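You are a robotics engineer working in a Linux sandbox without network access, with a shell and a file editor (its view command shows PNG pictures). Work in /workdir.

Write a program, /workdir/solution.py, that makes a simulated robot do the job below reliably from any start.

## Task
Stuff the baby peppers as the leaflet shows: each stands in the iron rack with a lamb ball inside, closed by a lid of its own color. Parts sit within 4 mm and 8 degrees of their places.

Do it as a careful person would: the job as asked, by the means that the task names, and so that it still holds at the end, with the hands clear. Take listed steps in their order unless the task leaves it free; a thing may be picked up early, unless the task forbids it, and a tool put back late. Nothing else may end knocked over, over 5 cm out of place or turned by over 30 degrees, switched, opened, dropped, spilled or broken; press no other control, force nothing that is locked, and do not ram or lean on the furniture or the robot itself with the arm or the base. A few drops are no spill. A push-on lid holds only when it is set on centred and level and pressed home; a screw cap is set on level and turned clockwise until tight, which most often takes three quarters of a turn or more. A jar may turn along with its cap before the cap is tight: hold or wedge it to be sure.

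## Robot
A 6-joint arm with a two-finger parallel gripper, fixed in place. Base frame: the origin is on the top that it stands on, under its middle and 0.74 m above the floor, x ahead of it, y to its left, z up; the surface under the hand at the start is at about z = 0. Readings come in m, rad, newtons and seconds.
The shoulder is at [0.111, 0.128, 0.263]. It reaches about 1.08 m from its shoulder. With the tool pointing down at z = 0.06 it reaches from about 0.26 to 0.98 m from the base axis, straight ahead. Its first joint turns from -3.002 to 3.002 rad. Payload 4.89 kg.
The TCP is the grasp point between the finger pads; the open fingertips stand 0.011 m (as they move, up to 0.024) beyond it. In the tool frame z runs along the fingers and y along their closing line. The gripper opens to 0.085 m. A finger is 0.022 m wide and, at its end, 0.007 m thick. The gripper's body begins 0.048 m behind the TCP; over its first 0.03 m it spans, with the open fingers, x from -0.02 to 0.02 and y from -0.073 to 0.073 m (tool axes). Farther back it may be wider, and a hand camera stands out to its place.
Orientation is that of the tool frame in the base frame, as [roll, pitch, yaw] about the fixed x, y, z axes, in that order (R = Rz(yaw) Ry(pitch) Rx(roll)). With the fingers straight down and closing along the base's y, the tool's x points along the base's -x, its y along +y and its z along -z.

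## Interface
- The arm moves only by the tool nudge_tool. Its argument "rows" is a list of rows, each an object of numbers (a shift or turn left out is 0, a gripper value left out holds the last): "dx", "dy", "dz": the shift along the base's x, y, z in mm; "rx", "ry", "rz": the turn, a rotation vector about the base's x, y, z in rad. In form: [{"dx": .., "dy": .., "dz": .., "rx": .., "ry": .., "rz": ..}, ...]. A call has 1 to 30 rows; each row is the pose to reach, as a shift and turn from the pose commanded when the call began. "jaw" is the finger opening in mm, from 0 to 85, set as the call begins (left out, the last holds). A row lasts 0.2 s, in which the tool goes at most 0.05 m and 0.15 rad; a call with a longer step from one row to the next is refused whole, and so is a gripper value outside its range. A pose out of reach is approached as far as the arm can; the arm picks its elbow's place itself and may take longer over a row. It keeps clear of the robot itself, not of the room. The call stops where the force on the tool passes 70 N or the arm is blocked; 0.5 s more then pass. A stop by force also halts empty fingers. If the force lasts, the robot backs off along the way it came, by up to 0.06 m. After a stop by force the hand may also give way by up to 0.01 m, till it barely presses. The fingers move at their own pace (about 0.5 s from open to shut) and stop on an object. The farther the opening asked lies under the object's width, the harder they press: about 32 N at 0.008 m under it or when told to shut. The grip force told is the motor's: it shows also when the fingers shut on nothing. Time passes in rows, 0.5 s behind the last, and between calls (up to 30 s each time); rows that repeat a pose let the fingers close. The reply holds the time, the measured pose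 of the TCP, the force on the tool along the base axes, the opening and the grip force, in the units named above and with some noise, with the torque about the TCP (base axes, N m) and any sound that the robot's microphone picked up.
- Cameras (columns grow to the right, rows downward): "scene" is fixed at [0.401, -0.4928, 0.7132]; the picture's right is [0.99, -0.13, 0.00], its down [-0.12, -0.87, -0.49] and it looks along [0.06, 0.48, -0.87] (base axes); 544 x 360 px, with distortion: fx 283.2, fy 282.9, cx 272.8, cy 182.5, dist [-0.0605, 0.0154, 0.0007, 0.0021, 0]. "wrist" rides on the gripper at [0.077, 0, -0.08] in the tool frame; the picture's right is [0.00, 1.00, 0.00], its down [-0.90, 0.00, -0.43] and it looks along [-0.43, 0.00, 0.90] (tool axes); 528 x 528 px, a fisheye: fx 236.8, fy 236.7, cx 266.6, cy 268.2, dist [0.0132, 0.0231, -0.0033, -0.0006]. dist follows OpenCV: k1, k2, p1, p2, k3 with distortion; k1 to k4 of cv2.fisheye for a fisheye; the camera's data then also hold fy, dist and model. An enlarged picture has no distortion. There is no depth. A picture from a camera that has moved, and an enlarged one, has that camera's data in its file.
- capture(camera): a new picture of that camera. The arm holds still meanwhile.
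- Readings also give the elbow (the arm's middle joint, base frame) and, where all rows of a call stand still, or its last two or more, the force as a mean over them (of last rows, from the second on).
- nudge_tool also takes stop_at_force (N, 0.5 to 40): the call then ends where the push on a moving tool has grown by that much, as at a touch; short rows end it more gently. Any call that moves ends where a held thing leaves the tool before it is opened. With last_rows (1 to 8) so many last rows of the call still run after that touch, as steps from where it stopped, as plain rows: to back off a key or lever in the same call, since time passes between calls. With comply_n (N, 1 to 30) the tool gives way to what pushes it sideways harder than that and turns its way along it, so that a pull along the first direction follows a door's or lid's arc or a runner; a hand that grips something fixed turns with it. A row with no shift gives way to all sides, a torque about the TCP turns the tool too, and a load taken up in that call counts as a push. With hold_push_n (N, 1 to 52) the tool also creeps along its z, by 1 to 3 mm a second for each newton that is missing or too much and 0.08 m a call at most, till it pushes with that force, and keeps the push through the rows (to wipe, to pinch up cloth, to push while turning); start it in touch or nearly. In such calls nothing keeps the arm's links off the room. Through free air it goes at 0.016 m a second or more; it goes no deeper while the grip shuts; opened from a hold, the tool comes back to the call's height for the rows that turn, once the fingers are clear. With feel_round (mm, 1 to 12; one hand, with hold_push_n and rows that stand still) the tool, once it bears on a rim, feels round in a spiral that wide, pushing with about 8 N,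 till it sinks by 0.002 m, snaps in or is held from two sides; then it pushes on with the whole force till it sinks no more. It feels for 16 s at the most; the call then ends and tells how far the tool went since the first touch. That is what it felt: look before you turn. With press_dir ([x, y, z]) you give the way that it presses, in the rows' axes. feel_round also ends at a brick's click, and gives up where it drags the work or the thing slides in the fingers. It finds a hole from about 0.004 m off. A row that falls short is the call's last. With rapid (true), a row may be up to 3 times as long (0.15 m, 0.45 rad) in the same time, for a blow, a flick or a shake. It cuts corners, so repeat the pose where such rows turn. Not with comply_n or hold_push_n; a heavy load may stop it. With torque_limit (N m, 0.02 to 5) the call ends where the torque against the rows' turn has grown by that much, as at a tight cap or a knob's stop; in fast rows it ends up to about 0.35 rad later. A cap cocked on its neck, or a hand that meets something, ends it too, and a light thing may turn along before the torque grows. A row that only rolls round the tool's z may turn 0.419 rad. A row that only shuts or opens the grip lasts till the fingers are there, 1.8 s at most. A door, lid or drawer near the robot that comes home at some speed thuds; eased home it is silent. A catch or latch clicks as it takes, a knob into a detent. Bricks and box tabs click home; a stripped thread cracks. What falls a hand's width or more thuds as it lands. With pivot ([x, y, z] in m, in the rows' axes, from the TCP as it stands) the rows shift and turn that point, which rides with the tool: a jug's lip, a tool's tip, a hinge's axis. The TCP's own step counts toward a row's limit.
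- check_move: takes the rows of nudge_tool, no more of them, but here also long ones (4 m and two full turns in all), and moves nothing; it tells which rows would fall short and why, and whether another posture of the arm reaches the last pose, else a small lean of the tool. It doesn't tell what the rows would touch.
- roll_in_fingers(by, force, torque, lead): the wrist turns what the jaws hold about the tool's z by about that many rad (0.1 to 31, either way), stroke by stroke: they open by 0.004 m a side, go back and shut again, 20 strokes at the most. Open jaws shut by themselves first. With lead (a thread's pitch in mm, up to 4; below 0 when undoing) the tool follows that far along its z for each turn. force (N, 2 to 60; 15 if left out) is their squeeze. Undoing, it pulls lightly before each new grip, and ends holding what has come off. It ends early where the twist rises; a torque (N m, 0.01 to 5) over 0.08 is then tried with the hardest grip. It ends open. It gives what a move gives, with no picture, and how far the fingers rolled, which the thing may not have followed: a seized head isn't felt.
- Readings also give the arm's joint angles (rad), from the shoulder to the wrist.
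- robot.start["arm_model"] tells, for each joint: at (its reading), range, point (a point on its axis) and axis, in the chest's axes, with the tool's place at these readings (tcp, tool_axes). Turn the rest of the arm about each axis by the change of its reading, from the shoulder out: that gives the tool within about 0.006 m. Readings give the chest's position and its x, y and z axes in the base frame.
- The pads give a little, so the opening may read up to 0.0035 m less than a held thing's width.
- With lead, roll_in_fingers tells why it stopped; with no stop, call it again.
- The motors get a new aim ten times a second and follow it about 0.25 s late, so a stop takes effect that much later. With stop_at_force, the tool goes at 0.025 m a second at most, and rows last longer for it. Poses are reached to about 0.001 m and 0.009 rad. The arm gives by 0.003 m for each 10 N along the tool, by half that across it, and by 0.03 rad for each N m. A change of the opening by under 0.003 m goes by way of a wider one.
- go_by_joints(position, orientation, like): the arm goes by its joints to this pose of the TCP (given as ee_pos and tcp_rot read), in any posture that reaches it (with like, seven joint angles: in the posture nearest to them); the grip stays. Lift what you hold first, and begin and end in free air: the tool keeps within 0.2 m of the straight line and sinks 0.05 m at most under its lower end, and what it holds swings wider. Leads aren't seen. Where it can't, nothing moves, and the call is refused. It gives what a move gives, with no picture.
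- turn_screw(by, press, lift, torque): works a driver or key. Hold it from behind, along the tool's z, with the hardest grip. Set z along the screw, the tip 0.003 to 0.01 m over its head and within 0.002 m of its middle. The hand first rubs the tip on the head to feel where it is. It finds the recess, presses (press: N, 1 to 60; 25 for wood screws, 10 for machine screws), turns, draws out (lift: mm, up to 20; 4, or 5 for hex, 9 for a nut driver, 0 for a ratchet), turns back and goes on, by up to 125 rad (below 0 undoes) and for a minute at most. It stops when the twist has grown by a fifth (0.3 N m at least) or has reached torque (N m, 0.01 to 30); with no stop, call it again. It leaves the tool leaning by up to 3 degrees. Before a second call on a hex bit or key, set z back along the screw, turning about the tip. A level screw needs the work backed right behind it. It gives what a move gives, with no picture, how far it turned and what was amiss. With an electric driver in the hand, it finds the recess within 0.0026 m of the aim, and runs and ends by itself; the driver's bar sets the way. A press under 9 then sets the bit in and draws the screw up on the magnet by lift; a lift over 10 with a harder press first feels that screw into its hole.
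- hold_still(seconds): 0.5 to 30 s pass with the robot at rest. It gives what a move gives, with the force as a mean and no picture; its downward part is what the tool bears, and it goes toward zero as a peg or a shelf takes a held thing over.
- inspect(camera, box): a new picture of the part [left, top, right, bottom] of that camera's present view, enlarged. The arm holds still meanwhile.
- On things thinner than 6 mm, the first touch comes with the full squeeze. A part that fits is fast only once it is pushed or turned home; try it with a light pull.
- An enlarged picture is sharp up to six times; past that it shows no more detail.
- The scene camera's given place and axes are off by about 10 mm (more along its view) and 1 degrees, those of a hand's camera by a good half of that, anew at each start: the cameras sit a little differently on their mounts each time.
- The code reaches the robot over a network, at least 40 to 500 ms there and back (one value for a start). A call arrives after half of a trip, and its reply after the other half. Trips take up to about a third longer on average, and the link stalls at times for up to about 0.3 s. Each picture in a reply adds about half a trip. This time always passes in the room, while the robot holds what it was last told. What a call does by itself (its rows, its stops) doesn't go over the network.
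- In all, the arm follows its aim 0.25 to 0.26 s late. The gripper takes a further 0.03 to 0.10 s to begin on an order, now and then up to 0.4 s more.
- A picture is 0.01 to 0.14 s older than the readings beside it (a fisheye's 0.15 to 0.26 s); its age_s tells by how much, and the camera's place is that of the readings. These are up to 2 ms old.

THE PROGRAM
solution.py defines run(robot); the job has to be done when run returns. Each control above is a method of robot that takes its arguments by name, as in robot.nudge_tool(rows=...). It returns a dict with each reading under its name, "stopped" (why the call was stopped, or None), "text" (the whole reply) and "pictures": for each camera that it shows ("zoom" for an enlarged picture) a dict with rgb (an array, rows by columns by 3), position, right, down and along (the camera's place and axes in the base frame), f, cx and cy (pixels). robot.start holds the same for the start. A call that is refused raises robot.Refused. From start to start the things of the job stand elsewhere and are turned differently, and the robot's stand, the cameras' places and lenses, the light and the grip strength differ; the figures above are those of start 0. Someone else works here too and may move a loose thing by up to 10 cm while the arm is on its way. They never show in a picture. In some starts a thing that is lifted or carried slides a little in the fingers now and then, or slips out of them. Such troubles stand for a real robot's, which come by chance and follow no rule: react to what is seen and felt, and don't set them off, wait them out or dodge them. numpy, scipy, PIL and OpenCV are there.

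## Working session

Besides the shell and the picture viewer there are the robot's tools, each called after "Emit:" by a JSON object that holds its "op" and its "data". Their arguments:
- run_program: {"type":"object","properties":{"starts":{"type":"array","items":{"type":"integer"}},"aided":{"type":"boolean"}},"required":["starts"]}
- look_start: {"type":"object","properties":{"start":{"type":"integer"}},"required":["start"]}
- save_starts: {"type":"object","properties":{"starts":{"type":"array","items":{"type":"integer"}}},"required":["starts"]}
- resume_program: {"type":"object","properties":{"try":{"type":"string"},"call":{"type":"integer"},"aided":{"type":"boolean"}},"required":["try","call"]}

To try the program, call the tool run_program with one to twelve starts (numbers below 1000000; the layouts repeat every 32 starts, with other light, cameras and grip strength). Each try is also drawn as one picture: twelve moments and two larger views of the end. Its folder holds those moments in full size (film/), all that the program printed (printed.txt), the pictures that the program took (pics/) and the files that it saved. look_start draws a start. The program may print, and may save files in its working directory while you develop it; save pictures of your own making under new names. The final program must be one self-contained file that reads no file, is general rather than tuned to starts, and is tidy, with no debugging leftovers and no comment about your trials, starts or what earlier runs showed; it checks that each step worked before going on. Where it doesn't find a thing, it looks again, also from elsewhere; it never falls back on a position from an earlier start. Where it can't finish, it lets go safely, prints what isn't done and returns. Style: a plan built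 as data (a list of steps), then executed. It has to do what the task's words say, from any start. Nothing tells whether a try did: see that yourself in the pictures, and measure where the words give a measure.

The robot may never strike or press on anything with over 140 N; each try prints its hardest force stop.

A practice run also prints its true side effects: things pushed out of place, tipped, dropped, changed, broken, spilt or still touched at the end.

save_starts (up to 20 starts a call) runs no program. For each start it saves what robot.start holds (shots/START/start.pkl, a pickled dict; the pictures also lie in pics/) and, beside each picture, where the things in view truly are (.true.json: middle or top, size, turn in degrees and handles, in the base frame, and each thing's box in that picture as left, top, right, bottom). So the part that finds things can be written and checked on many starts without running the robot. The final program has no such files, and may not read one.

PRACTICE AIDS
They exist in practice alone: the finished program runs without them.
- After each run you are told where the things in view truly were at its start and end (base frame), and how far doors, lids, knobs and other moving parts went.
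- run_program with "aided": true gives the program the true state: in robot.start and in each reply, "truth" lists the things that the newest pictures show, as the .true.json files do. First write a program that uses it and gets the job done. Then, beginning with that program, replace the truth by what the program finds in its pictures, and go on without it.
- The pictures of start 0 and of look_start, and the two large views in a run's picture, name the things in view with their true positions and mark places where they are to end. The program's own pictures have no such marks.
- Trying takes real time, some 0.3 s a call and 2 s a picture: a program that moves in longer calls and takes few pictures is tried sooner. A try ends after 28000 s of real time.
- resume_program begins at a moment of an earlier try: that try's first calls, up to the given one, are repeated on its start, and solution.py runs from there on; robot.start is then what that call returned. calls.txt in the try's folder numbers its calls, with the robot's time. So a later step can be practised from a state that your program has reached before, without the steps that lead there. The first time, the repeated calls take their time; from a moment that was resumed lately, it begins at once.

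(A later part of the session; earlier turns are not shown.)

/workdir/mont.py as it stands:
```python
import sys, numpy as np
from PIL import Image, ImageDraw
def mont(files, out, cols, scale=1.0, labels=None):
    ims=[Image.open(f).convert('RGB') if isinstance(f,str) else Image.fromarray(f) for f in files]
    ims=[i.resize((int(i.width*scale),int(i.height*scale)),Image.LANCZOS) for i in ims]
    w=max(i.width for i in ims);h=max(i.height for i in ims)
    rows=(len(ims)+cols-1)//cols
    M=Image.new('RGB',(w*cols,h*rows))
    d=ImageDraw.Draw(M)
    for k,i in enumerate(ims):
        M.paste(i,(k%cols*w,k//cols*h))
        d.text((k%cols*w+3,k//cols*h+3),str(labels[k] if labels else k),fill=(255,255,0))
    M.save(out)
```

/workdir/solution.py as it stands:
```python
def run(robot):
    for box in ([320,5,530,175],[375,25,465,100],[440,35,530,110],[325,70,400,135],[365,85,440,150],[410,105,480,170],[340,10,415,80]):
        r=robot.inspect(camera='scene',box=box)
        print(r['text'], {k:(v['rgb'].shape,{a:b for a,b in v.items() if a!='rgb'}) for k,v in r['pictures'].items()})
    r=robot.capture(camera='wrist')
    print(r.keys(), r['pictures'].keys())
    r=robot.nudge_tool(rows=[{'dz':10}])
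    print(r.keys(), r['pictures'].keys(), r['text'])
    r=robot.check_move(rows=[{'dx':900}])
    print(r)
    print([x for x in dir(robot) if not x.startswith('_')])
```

View /workdir/v/a.png

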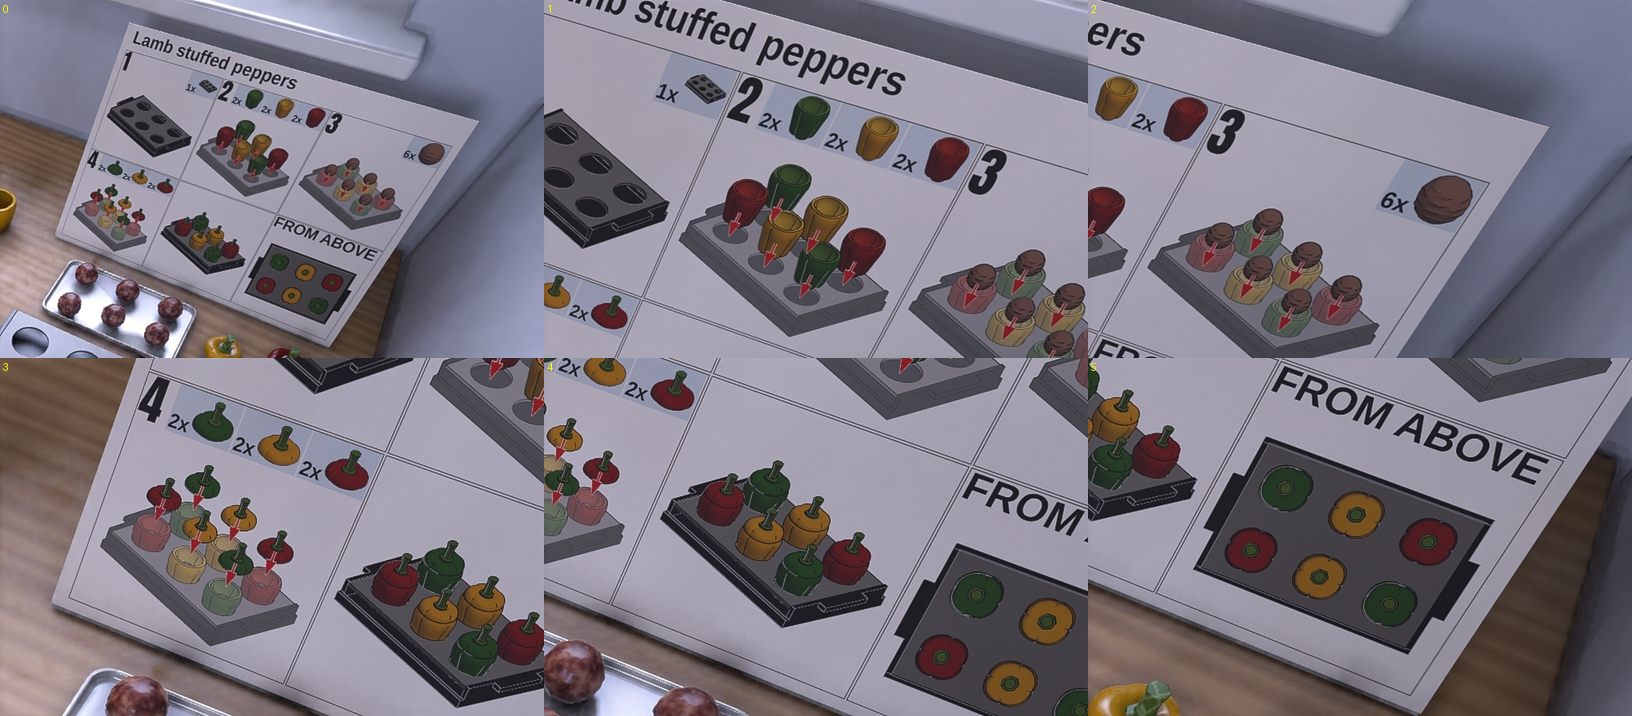

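```bash
cd /workdir; cat > tr.py <<'E'
import json,pickle,numpy as np
def truth(s):
    T={}
    for c in ('scene','wrist'):
        for t in json.load(open(f'shots/{s}/pics/000_{c}.true.json'))['things']:
            T[(t['name'],tuple(t['centre']))]=t
    return list(T.values())
def start(s): return pickle.load(open(f'shots/{s}/start.pkl','rb'))
def room(s):
    r=[t for t in truth(s) if 'rack' in t['name']][0]
    a=np.radians(round(r['yaw']/45)*45)
    R=np.array([[np.cos(a),-np.sin(a)],[np.sin(a),np.cos(a)]])
    p=R.T@r['centre'][:2]
    off=round((p[0]-0.555)/0.05)*0.05
    return a,R,off,p
E
cat > t1.py <<'E'
from tr import *
import cv2
def proj(P,c):
    R=np.array([c['right'],c['down'],c['along']]);q=(P-c['position'])@R.T
    z=np.maximum(q[...,2],1e-3);x=q[...,0]/z;y=q[...,1]/z
    k1,k2,p1,p2,k3=c['dist'];r2=x*x+y*y;k=1+k1*r2+k2*r2*r2
    return np.stack([c['f']*(x*k+2*p1*x*y+p2*(r2+2*x*x))+c['cx'],c['fy']*(y*k+p1*(r2+2*y*y)+2*p2*x*y)+c['cy']],-1).astype(np.float32)
X,Y=np.meshgrid(np.arange(-0.1,1.1,0.001),np.arange(0.8,-0.3,-0.001))
acc=[]
for s in range(32):
    a,R,off,p=room(s); print(s,np.degrees(a),off,np.round(p,3),end=' | ')
    c=start(s)['pictures']['scene']
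    P=np.stack([X+off,Y],-1)@R.T;P=np.dstack([P,0*X])
    uv=proj(P,c)
    acc.append(cv2.remap(c['rgb'],uv[...,0],uv[...,1],cv2.INTER_LINEAR))
A=np.array(acc);m=(A.sum(-1)>0)[...,None]
im=(A.sum(0,dtype=np.float32)/np.maximum(m.sum(0),1)*1.3).clip(0,255).astype(np.uint8)
for x in np.arange(-0.1,1.1,0.1): cv2.line(im,(int(round((x+.1)*1000)),0),(int(round((x+.1)*1000)),1100),(255,255,255),1);cv2.putText(im,'%.1f'%x,(int((x+.1)*1000),12),0,.5,(255,255,255))
for y in np.arange(-0.3,.8,0.1): cv2.line(im,(0,int(round((.8-y)*1000))),(1200,int(round((.8-y)*1000))),(255,255,255),1);cv2.putText(im,'%.1f'%y,(0,int((.8-y)*1000)),0,.5,(255,255,255))
for s in range(32):
    a,R,off,p=room(s)
    for t in truth(s):
        q=R.T@t['centre'][:2]-[off,0];u=(int((q[0]+.1)*1000),int((.8-q[1])*1000))
        col=(255,0,0) if 'red' in t['name'] else (0,255,0) if 'green' in t['name'] else (255,255,0) if 'yellow' in t['name'] else (255,0,255) if 'ball' in t['name'] else (0,0,255)
        cv2.circle(im,u,5,col,-1 if 'lid' in t['name'] else 1)
        if t['tilt'] or t['foot_top_z'][0]>0.005: print(s,t)
cv2.imwrite('v/a.png',im[...,::-1])
E
python3 t1.py
```

```text
0 -45.0 0.0 [0.555 0.24 ] | 1 45.0 0.1 [0.643 0.23 ] | 2 0.0 0.0 [0.555 0.24 ] | 3 -45.0 0.0 [0.555 0.24 ] | 4 45.0 0.1 [0.646 0.2  ] | 5 -45.0 0.1 [0.655 0.24 ] | 6 0.0 0.0 [0.552 0.207] | 7 0.0 0.05 [0.609 0.241] | 8 -45.0 0.1 [0.655 0.24 ] | 9 0.0 0.0 [0.555 0.24 ] | 10 -45.0 0.0 [0.556 0.218] | 11 45.0 0.1 [0.655 0.24 ] | 12 45.0 0.05 [0.605 0.24 ] | 13 45.0 0.15000000000000002 [0.705 0.24 ] | 14 45.0 0.15000000000000002 [0.705 0.24 ] | 15 -45.0 0.0 [0.555 0.24 ] | 16 -45.0 0.1 [0.653 0.192] | 17 0.0 0.05 [0.597 0.222] | 18 0.0 0.1 [0.655 0.24 ] | 19 -45.0 0.0 [0.556 0.225] | 20 -45.0 0.1 [0.655 0.245] | 21 -45.0 0.1 [0.653 0.202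] | 22 45.0 0.1 [0.646 0.25 ] | 23 -90.0 0.1 [0.655 0.24 ] | 24 45.0 0.1 [0.655 0.24 ] | 25 0.0 0.05 [0.605 0.24 ] | 26 45.0 0.1 [0.651 0.234] | 27 0.0 0.05 [0.607 0.216] | 28 0.0 0.05 [0.6   0.211] | 29 0.0 0.05 [0.605 0.24 ] | 30 -45.0 0.0 [0.548 0.247] | 31 45.0 0.1 [0.657 0.231] | 2 {'name': 'lamb ball', 'centre': [0.406, 0.366, 0.016], 'size': [0.034, 0.032, 0.032], 'yaw': 114.0, 'tilt': 131, 'foot_top_z': [-0.012, 0.044], 'box': [298, 189, 322, 213]}
6 {'name': 'lamb ball', 'centre': [0.429, 0.456, 0.016], 'size': [0.034, 0.032, 0.032], 'yaw': 14.0, 'tilt': 131, 'foot_top_z': [-0.01, 0.043], 'box': [417, 153, 443, 180]}
8 {'name': 'lamb ball', 'centre': [0.725, -0.088, 0.021], 'size': [0.034, 0.032, 0.032], 'yaw': 18.0, 'tilt': 3, 'foot_top_z': [0.003, 0.038], 'box': [237, 288, 254, 305]}
9 {'name': 'lamb ball', 'centre': [0.375, 0.43, 0.016], 'size': [0.034, 0.032, 0.032], 'yaw': -28.0, 'tilt': 131, 'foot_top_z': [-0.01, 0.043], 'box': [414, 93, 440, 119]}
11 {'name': 'lamb ball', 'centre': [0.088, 0.724, 0.02], 'size': [0.034, 0.032, 0.032], 'yaw': -19.0, 'tilt': 1, 'foot_top_z': [0.004, 0.037], 'box': [399, 41, 439, 78]}
12 {'name': 'lamb ball', 'centre': [0.077, 0.714, 0.02], 'size': [0.034, 0.032, 0.032], 'yaw': 108.0, 'tilt': 1, 'foot_top_z': [0.004, 0.037], 'box': [321, 336, 337, 353]}
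14 {'name': 'lamb ball', 'centre': [0.081, 0.704, 0.016], 'size': [0.034, 0.032, 0.032], 'yaw': 117.0, 'tilt': 131, 'foot_top_z': [-0.012, 0.044], 'box': [376, 216, 396, 236]}
23 {'name': 'lamb ball', 'centre': [0.37, -0.661, 0.02], 'size': [0.034, 0.032, 0.032], 'yaw': 77.0, 'tilt': 2, 'foot_top_z': [0.004, 0.037], 'box': [74, 197, 96, 220]}
27 {'name': 'lamb ball', 'centre': [0.478, 0.368, 0.018], 'size': [0.034, 0.032, 0.032], 'yaw': -112.0, 'tilt': 12, 'foot_top_z': [-0.003, 0.038], 'box': [410, 215, 429, 237]}
```

View /workdir/v/a.png

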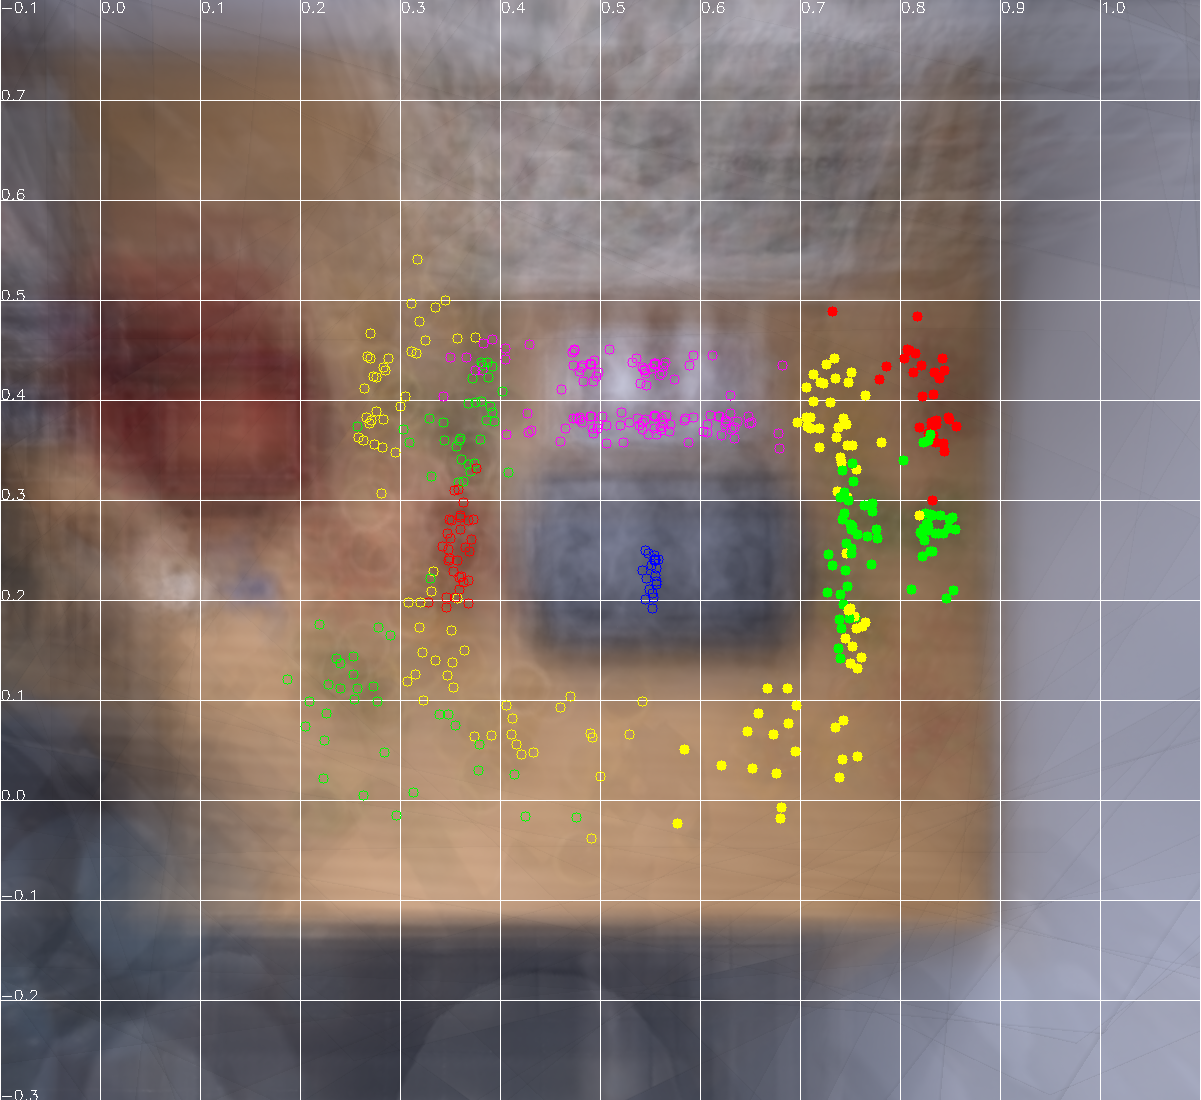

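```bash
cd /workdir; python3 - <<'E'
from tr import *
for s in range(32):
    T=truth(s); r=sorted([(round(float(np.hypot(*t['centre'][:2])),3),t['name']) for t in T])
    print(s,r[0],r[-2:])
E
cat > base.py <<'E'
import numpy as np, cv2, pickle
from scipy.spatial.transform import Rotation as Rot

def down(yaw, lean=0.0):
    """yaw: direction in which the camera looks (away from the camera side); lean tips the fingers that way."""
    return (Rot.from_euler('z', yaw) * Rot.from_euler('y', np.pi - lean)).as_matrix()

class Arm:
    def __init__(s, robot):
        s.r = robot; s.take(robot.start); s.log=[]
    def take(s, r):
        if 'ee_pos' in r:
            s.last = r; s.p = np.array(r['ee_pos']); s.R = Rot.from_euler('xyz', r['tcp_rot']).as_matrix()
        return r
    def move(s, p=None, R=None, step=0.04, hold=0, **kw):
        p = s.p if p is None else np.array(p, float); R = s.R if R is None else R
        d = p - s.p; w = Rot.from_matrix(R @ s.R.T).as_rotvec()
        n = max(1, int(np.ceil(max(np.linalg.norm(d) / step, np.linalg.norm(w) / 0.14))))
        m = min(n, 30 - hold)
        rows = [dict(zip(('dx','dy','dz','rx','ry','rz'), map(float, np.r_[d*1000, w] * k / n))) for k in range(1, m + 1)]
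        r = s.take(s.r.nudge_tool(rows=rows + rows[-1:] * hold, **kw))
        if m < n and not r['stopped']: return s.move(p, R, step, hold, **kw)
        return r
    def jaw(s, mm):
        return s.take(s.r.nudge_tool(rows=[{}], jaw=mm))
    def show(s, tag=''):
        l=s.last; print(tag, l['t'], l['ee_pos'], l['tcp_rot'], 'F', l['force'], 'gap', l['finger_gap'], l['grip_force'], l['stopped'], {k:v for k,v in l.items() if k not in ('t','ee_pos','tcp_rot','force','finger_gap','grip_force','stopped','text','torque','joint angles','elbow','chest position','chest axes','pictures','truth','arm_model',"joints allow a turn about the tool's z of")})
    def cam(s):
        c = dict(s.r.start['pictures']['wrist'])
        R0 = Rot.from_euler('xyz', s.r.start['tcp_rot']).as_matrix(); p0 = np.array(s.r.start['ee_pos'])
        c['position'] = s.p + s.R @ R0.T @ (c['position'] - p0)
        for k in ('right','down','along'): c[k] = s.R @ R0.T @ c[k]
        return c
    def snap(s, tag=''):
        p = s.r.capture(camera='wrist')['pictures']['wrist']; s.log.append((tag, s.p, s.R, p)); return p
    def zoom(s, P, rad, camera='wrist', tag=''):
        c = s.cam() if camera=='wrist' else s.r.start['pictures']['scene']
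        P=np.array(P,float); u = proj(P, c); h = max(c['f'] * rad / np.linalg.norm(P - c['position']), 30)
        box=[float(x) for x in (u[0]-h, u[1]-h, u[0]+h, u[1]+h)]
        r = s.r.inspect(camera=camera, box=box); p=r['pictures']['zoom']
        print('zoom', tag, np.round(box), r['text'], p['f'], p['cx'], p['cy'], p['along'], c['along'])
        s.log.append((tag, s.p, s.R, p)); return p
    def save(s):
        pickle.dump(s.log, open('log.pkl','wb'))

def proj(P, c):
    R = np.array([c['right'], c['down'], c['along']]); q = (P - c['position']) @ R.T
    if c.get('model') == 'fisheye':
        r = np.hypot(q[...,0], q[...,1]) + 1e-12; t = np.arctan2(r, q[...,2]); k = c['dist']
        td = t * (1 + k[0]*t**2 + k[1]*t**4 + k[2]*t**6 + k[3]*t**8)
        x, y = q[...,0]*td/r, q[...,1]*td/r
    else:
        z = np.maximum(q[...,2], 1e-3); x = q[...,0]/z; y = q[...,1]/z
        if 'dist' in c:
            k1,k2,p1,p2,k3 = c['dist']; r2 = x*x+y*y; k = 1+k1*r2+k2*r2*r2
            x, y = x*k+2*p1*x*y+p2*(r2+2*x*x), y*k+p1*(r2+2*y*y)+2*p2*x*y
    return np.stack([c['f']*x + c['cx'], c.get('fy', c['f'])*y + c['cy']], -1)
E
cat base.py > solution.py; cat >> solution.py <<'E'
def run(robot):
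    a=Arm(robot)
    pep=np.array([0.491,-0.399,0.026]); lid=np.array([0.653,-0.54,0.02]); rack=np.array([0.633,-0.293,0.032])
    def view(P,yaw,back,z,rad,lean=0):
        a.move([P[0]-back*np.cos(yaw),P[1]-back*np.sin(yaw),z],down(yaw,lean),hold=1); a.show(); a.zoom(P,rad)
    view(pep,0,-0.077,0.1,0.04); a.snap()
    view(pep,0,0.0,0.1,0.04)
    view(pep,0,0.06,0.06,0.04)
    view(lid,0,0.0,0.2,0.04)
    view(lid,0,-0.077,0.09,0.04)
    view(lid,-0.7,0.0,0.08,0.04)
    view(lid,-0.7,0.08,0.04,0.04)
    a.move([a.p[0],a.p[1],0.2])
    view(rack,0,-0.03,0.2,0.16); a.snap()
    view(rack,0,0.0,0.1,0.07)
    view(np.array([0.682,-0.156,0.02]),0,0.0,0.1,0.03)
    a.save()
E
```

```text
0 (0.233, 'green baby pepper') [(0.867, 'green pepper lid'), (0.914, 'red pepper lid')]
1 (0.348, 'green baby pepper') [(0.982, 'green pepper lid'), (1.008, 'red pepper lid')]
2 (0.291, 'green baby pepper') [(0.858, 'green pepper lid'), (0.918, 'red pepper lid')]
3 (0.265, 'green baby pepper') [(0.872, 'green pepper lid'), (0.907, 'red pepper lid')]
4 (0.454, 'yellow baby pepper') [(0.917, 'green pepper lid'), (1.002, 'red pepper lid')]
5 (0.447, 'green baby pepper') [(0.965, 'green pepper lid'), (0.986, 'red pepper lid')]
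6 (0.281, 'green baby pepper') [(0.87, 'green pepper lid'), (0.939, 'red pepper lid')]
7 (0.441, 'red baby pepper') [(0.921, 'green pepper lid'), (0.958, 'red pepper lid')]
8 (0.39, 'green baby pepper') [(0.969, 'green pepper lid'), (1.027, 'red pepper lid')]
9 (0.296, 'green baby pepper') [(0.801, 'yellow pepper lid'), (0.88, 'red pepper lid')]
10 (0.218, 'green baby pepper') [(0.897, 'green pepper lid'), (0.951, 'red pepper lid')]
11 (0.434, 'yellow baby pepper') [(0.935, 'green pepper lid'), (0.979, 'red pepper lid')]
12 (0.413, 'green baby pepper') [(0.915, 'green pepper lid'), (0.961, 'red pepper lid')]
13 (0.506, 'green baby pepper') [(1.009, 'green pepper lid'), (1.049, 'red pepper lid')]
14 (0.422, 'green baby pepper') [(1.035, 'green pepper lid'), (1.039, 'red pepper lid')]
15 (0.223, 'green baby pepper') [(0.871, 'green pepper lid'), (0.913, 'red pepper lid')]
16 (0.414, 'green baby pepper') [(0.981, 'green pepper lid'), (1.038, 'red pepper lid')]
17 (0.277, 'green baby pepper') [(0.917, 'green pepper lid'), (0.96, 'red pepper lid')]
18 (0.337, 'green baby pepper') [(0.972, 'green pepper lid'), (0.975, 'red pepper lid')]
19 (0.283, 'green baby pepper') [(0.894, 'green pepper lid'), (0.917, 'red pepper lid')]
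20 (0.39, 'green baby pepper') [(0.993, 'green pepper lid'), (1.026, 'red pepper lid')]
21 (0.447, 'yellow baby pepper') [(0.975, 'green pepper lid'), (1.018, 'red pepper lid')]
22 (0.363, 'green baby pepper') [(0.967, 'green pepper lid'), (1.014, 'red pepper lid')]
23 (0.416, 'green baby pepper') [(0.915, 'green pepper lid'), (1.007, 'red pepper lid')]
24 (0.423, 'green baby pepper') [(0.99, 'green pepper lid'), (1.019, 'red pepper lid')]
25 (0.337, 'green baby pepper') [(0.913, 'green pepper lid'), (0.976, 'red pepper lid')]
26 (0.49, 'yellow baby pepper') [(0.959, 'green pepper lid'), (0.998, 'red pepper lid')]
27 (0.322, 'green baby pepper') [(0.95, 'green pepper lid'), (0.969, 'red pepper lid')]
28 (0.32, 'green baby pepper') [(0.926, 'green pepper lid'), (0.976, 'red pepper lid')]
29 (0.44, 'green baby pepper') [(0.927, 'green pepper lid'), (0.974, 'red pepper lid')]
30 (0.274, 'green baby pepper') [(0.908, 'green pepper lid'), (0.95, 'red pepper lid')]
31 (0.325, 'green baby pepper') [(0.975, 'green pepper lid'), (1.008, 'red pepper lid')]
```

Emit:
{"op": "run_program", "data": {"starts": [5]}}

```text
start 5: the program ran to its end; ended at 25 s after 23 calls; force stops 0; side effects: none; picture: runs/005_start5/film.png
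truly, at the start (base frame, m): iron pepper rack middle [0.633, -0.293, 0.016], turned -45.0 degrees; red baby pepper middle [0.486, -0.176, 0.026], turned -79.0 degrees; lamb ball middle [0.682, -0.156, 0.02], turned 61.0 degrees; red pepper lid middle [0.933, -0.32, 0.02], turned -138.0 degrees; yellow baby pepper middle [0.635, 0.042, 0.026], turned -151.0 degrees; lamb ball middle [0.735, -0.192, 0.02], turned -175.0 degrees; yellow pepper lid middle [0.653, -0.54, 0.02], turned -177.0 degrees; green baby pepper middle [0.371, -0.25, 0.026], turned 56.0 degrees; lamb ball middle [0.78, -0.237, 0.02], turned -125.0 degrees; green pepper lid middle [0.783, -0.45, 0.02], turned -1.0 degrees; green baby pepper middle [0.534, -0.076, 0.026], turned -1.0 degrees; lamb ball middle [0.726, -0.11, 0.02], turned -75.0 degrees; green pepper lid middle [0.879, -0.399, 0.02], turned 149.0 degrees; yellow baby pepper middle [0.491, -0.399, 0.026], turned 158.0 degrees; lamb ball middle [0.771, -0.155, 0.02], turned -25.0 degrees; yellow pepper lid middle [0.862, -0.279, 0.02], turned -97.0 degrees
truly, at the end (base frame, m): iron pepper rack middle [0.633, -0.293, 0.016], turned -45.0 degrees; red baby pepper middle [0.486, -0.176, 0.026], turned -79.0 degrees; lamb ball middle [0.682, -0.156, 0.02], turned 61.0 degrees; red pepper lid middle [0.933, -0.32, 0.02], turned -138.0 degrees; yellow baby pepper middle [0.635, 0.042, 0.026], turned -151.0 degrees; lamb ball middle [0.735, -0.192, 0.02], turned -175.0 degrees; yellow pepper lid middle [0.653, -0.54, 0.02], turned -177.0 degrees; green baby pepper middle [0.371, -0.25, 0.026], turned 56.0 degrees; lamb ball middle [0.78, -0.237, 0.02], turned -125.0 degrees; green pepper lid middle [0.783, -0.45, 0.02], turned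 -1.0 degrees; green baby pepper middle [0.534, -0.076, 0.026], turned -1.0 degrees; lamb ball middle [0.726, -0.11, 0.02], turned -75.0 degrees; green pepper lid middle [0.879, -0.399, 0.02], turned 149.0 degrees; yellow baby pepper middle [0.491, -0.399, 0.026], turned 158.0 degrees; lamb ball middle [0.771, -0.155, 0.02], turned -25.0 degrees; yellow pepper lid middle [0.862, -0.279, 0.02], turned -97.0 degrees
 226.] 3.26 times; it has an f, cx and cy of its own 771.0 277.8 666.0 [ 4.291e-01  2.000e-04 -9.032e-01] [ 4.27692943e-01 -1.01070959e-04 -9.03957193e-01]
 4.9 [0.491, -0.3975, 0.1012] [-3.141, 0.002, -3.141] F [-0.3, -0.5, 1.1] gap 0.085 0.0 None {}
zoom  [210. 218. 320. 327.] 4.64 times; it has an f, cx and cy of its own 1099.0 270.7 242.7 [ 4.298e-01 -4.000e-04 -9.029e-01] [ 4.31305339e-01 -9.89300590e-05 -9.02239195e-01]
 6.5 [0.4325, -0.4005, 0.0601] [-3.141, 0.002, -3.141] F [0.5, 0.2, -1.1] gap 0.085 0.0 None {}
zoom  [216. 316. 323. 423.] 3.92 times; it has an f, cx and cy of its own 927.6 249.9 -192.3 [ 4.296e-01 -1.000e-04 -9.030e-01] [ 4.31305339e-01 -9.89300590e-05 -9.02239195e-01]
 9.4 [0.6509, -0.5445, 0.2023] [-3.141, 0.0, -3.141] F [0.3, -0.1, 0.2] gap 0.085 0.2 None {}
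zoom  [236. 198. 306. 267.] 7.34 times; it has an f, cx and cy of its own 1737.9 230.5 534.2 [ 4.293e-01  1.000e-04 -9.032e-01] [ 4.295e-01 -1.000e-04 -9.031e-01]
 11.5 [0.7305, -0.5375, 0.0852] [-3.141, -0.002, -3.141] F [0.2, -0.1, 0.1] gap 0.085 0.0 None {}
zoom  [198.  97. 328. 228.] 3.09 times; it has an f, cx and cy of its own 731.1 277.9 653.9 [ 4.292e-01  1.000e-04 -9.032e-01] [ 4.27692943e-01 -1.01070959e-04 -9.03957193e-01]
 14.0 [0.653, -0.5412, 0.0842] [3.136, -0.002, 2.438] F [0.1, -0.9, -0.5] gap 0.085 0.1 None {}
zoom  [210. 221. 326. 337.] 4.33 times; it has an f, cx and cy of its own 1025.1 256.3 213.4 [ 0.3282 -0.2734 -0.9041] [ 0.32951004 -0.27271169 -0.90394211]
 15.9 [0.593, -0.4894, 0.039] [-3.138, 0.003, 2.438] F [0.4, -0.7, -0.1] gap 0.085 0.0 None {}
zoom  [217. 350. 319. 453.] 3.56 times; it has an f, cx and cy of its own 842.0 257.4 -304.7 [ 0.3271 -0.2812 -0.9022] [ 0.32758567 -0.2819576  -0.90180231]
 20.1 [0.6675, -0.2924, 0.1998] [-3.136, 0.0, -3.136] F [-0.3, -0.4, 0.8] gap 0.085 0.1 None {}
zoom  [117.  53. 418. 354.] 1.07 times; it has an f, cx and cy of its own 252.3 261.8 397.4 [ 0.4292 -0.0028 -0.9032] [ 0.42952038 -0.00246791 -0.90308694]
 22.3 [0.6299, -0.2955, 0.0991] [3.136, -0.002, 3.137] F [-0.9, -0.7, 0.2] gap 0.085 0.0 None {}
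zoom  [171. 183. 369. 381.] 2.32 times; it has an f, cx and cy of its own 550.1 252.6 223.5 [ 0.4284  0.0019 -0.9036] [ 0.42771235  0.00326708 -0.90394211]
 24.4 [0.6835, -0.1531, 0.1012] [3.14, -0.002, -3.14] F [-0.1, -0.5, -1.2] gap 0.085 0.0 None {}
zoom  [223. 228. 303. 307.] 6.48 times; it has an f, cx and cy of its own 1533.7 286.4 269.1 [ 0.4278  0.0021 -0.9038] [ 0.42768969  0.00230017 -0.90395581]
```

```bash
cd /workdir; ls runs/005_start5; head -5 runs/005_start5/printed.txt; python3 -c "
from mont import *
import glob
f=sorted(glob.glob('runs/005_start5/pics/*zoom*.png'))
print(Image.open(f[0]).size)
mont(f[:7]+f[8:],'v/a.png',3)
"
```

```text
calls.txt
film
film.png
log.pkl
pics
printed.txt
solution.py
 2.9 [0.5678, -0.3965, 0.0977] [-3.141, -0.002, -3.141] F [-0.3, 0.0, 0.2] gap 0.085 0.1 None {}
zoom  [201. 101. 326. 226.] 3.26 times; it has an f, cx and cy of its own 771.0 277.8 666.0 [ 4.291e-01  2.000e-04 -9.032e-01] [ 4.27692943e-01 -1.01070959e-04 -9.03957193e-01]
 4.9 [0.491, -0.3975, 0.1012] [-3.141, 0.002, -3.141] F [-0.3, -0.5, 1.1] gap 0.085 0.0 None {}
zoom  [210. 218. 320. 327.] 4.64 times; it has an f, cx and cy of its own 1099.0 270.7 242.7 [ 4.298e-01 -4.000e-04 -9.029e-01] [ 4.31305339e-01 -9.89300590e-05 -9.02239195e-01]
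 6.5 [0.4325, -0.4005, 0.0601] [-3.141, 0.002, -3.141] F [0.5, 0.2, -1.1] gap 0.085 0.0 None {}
(528, 528)
```

View /workdir/v/a.png

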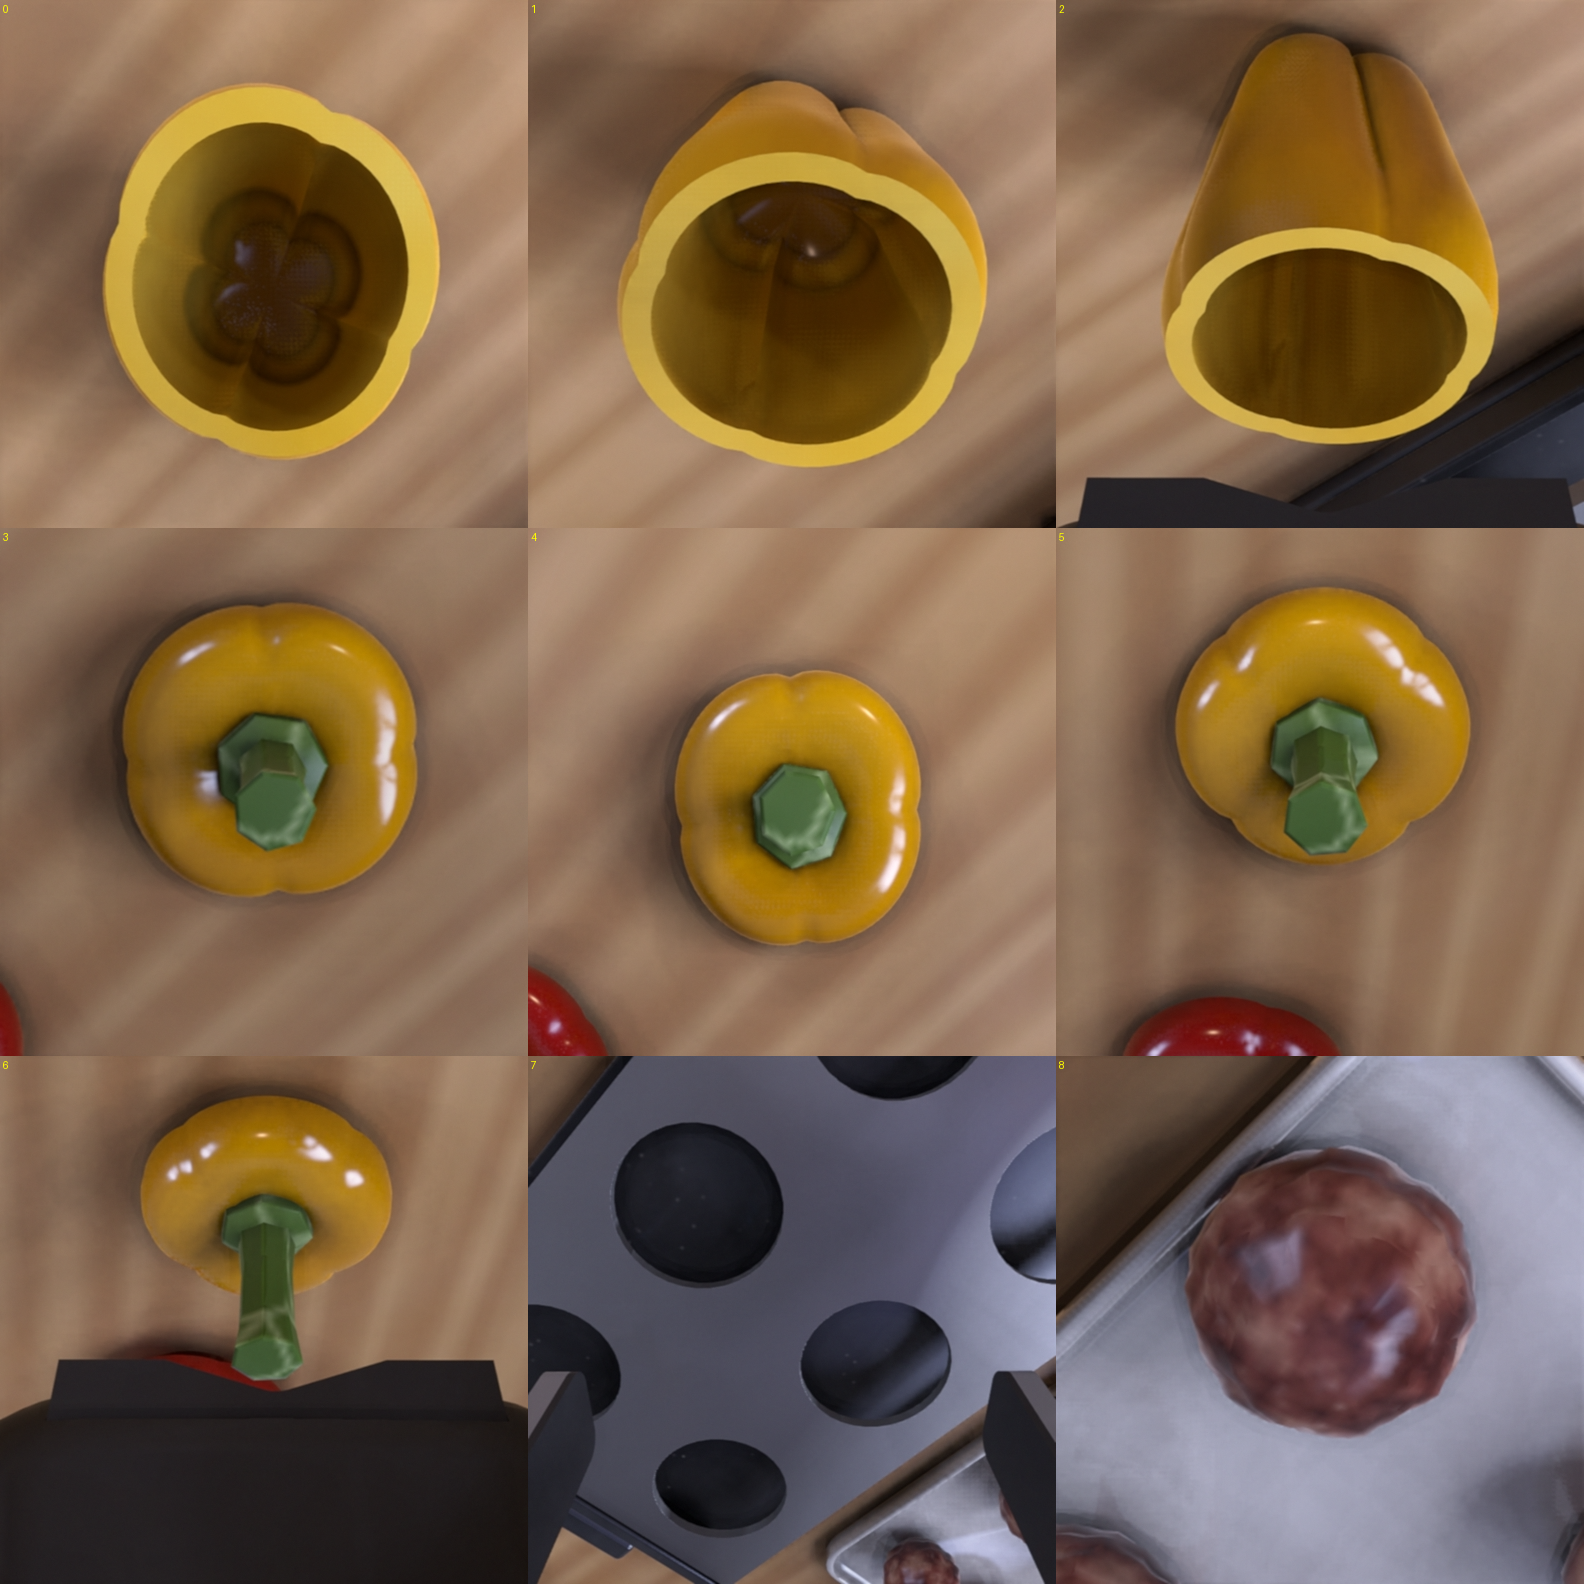

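```bash
cd /workdir; cat > t2.py <<'E'
from base import *
L=pickle.load(open('runs/005_start5/log.pkl','rb'))
def top(c,P,half,res,z,yaw=0):
    g=np.arange(-half,half,res);U,V=np.meshgrid(g,-g)
    X=P[0]+U*np.cos(yaw)-V*np.sin(yaw);Y=P[1]+U*np.sin(yaw)+V*np.cos(yaw)
    uv=proj(np.dstack([X,Y,0*X+z]),c).astype(np.float32)
    return cv2.remap(c['rgb'],uv[...,0],uv[...,1],cv2.INTER_LINEAR)
a=top(L[9][3],(0.633,-0.293),0.15,0.0005,0.032,np.radians(-45))
b=top(L[0][3],(0.491,-0.399),0.03,0.0001,0.052,np.radians(158))
for im,st in ((a,40),(b,50)):
    for k in range(300%st,600,st): im[k,::3]=255; im[::3,k]=255
cv2.imwrite('v/a.png',np.hstack([a[:600,:600],b[:600,:600]])[...,::-1])
E
python3 t2.py
cat base.py > solution.py; cat >> solution.py <<'E'
def run(robot):
    a=Arm(robot)
    cmd=a.p.copy()
    def go(d,n,hold=0):
        nonlocal cmd
        d=np.array(d,float)
        rows=[dict(dx=d[0]*k/n,dy=d[1]*k/n,dz=d[2]*k/n) for k in range(1,n+1)]
        a.take(robot.nudge_tool(rows=rows+rows[-1:]*hold)); cmd=cmd+d/1000
        print(d,n,hold,a.last['t'],np.round((a.p-cmd)*1000,1),a.last['tcp_rot'])
    go([0,0,0],1)
    for d in ([300,0,-150],[-100,150,0],[0,0,50],[0,0,-50],[200,-100,0]):
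        go(d,10)
        for i in range(3): go([0,0,0],1)
    for d in ([1,0,0],[1,0,0],[-1,0,0],[-1,0,0],[0,1,0],[0,1,0],[0,-1,0],[0,-1,0],[0,0,1],[0,0,1],[0,0,-1],[0,0,-1],[0,0,-10],[0,0,-10],[0,0,-10],[0,0,30]):
        go(d,1)
    for j in (60,40,10,8,0,20,85):
        a.jaw(j); a.show()
E
```

```text
(no output)
```

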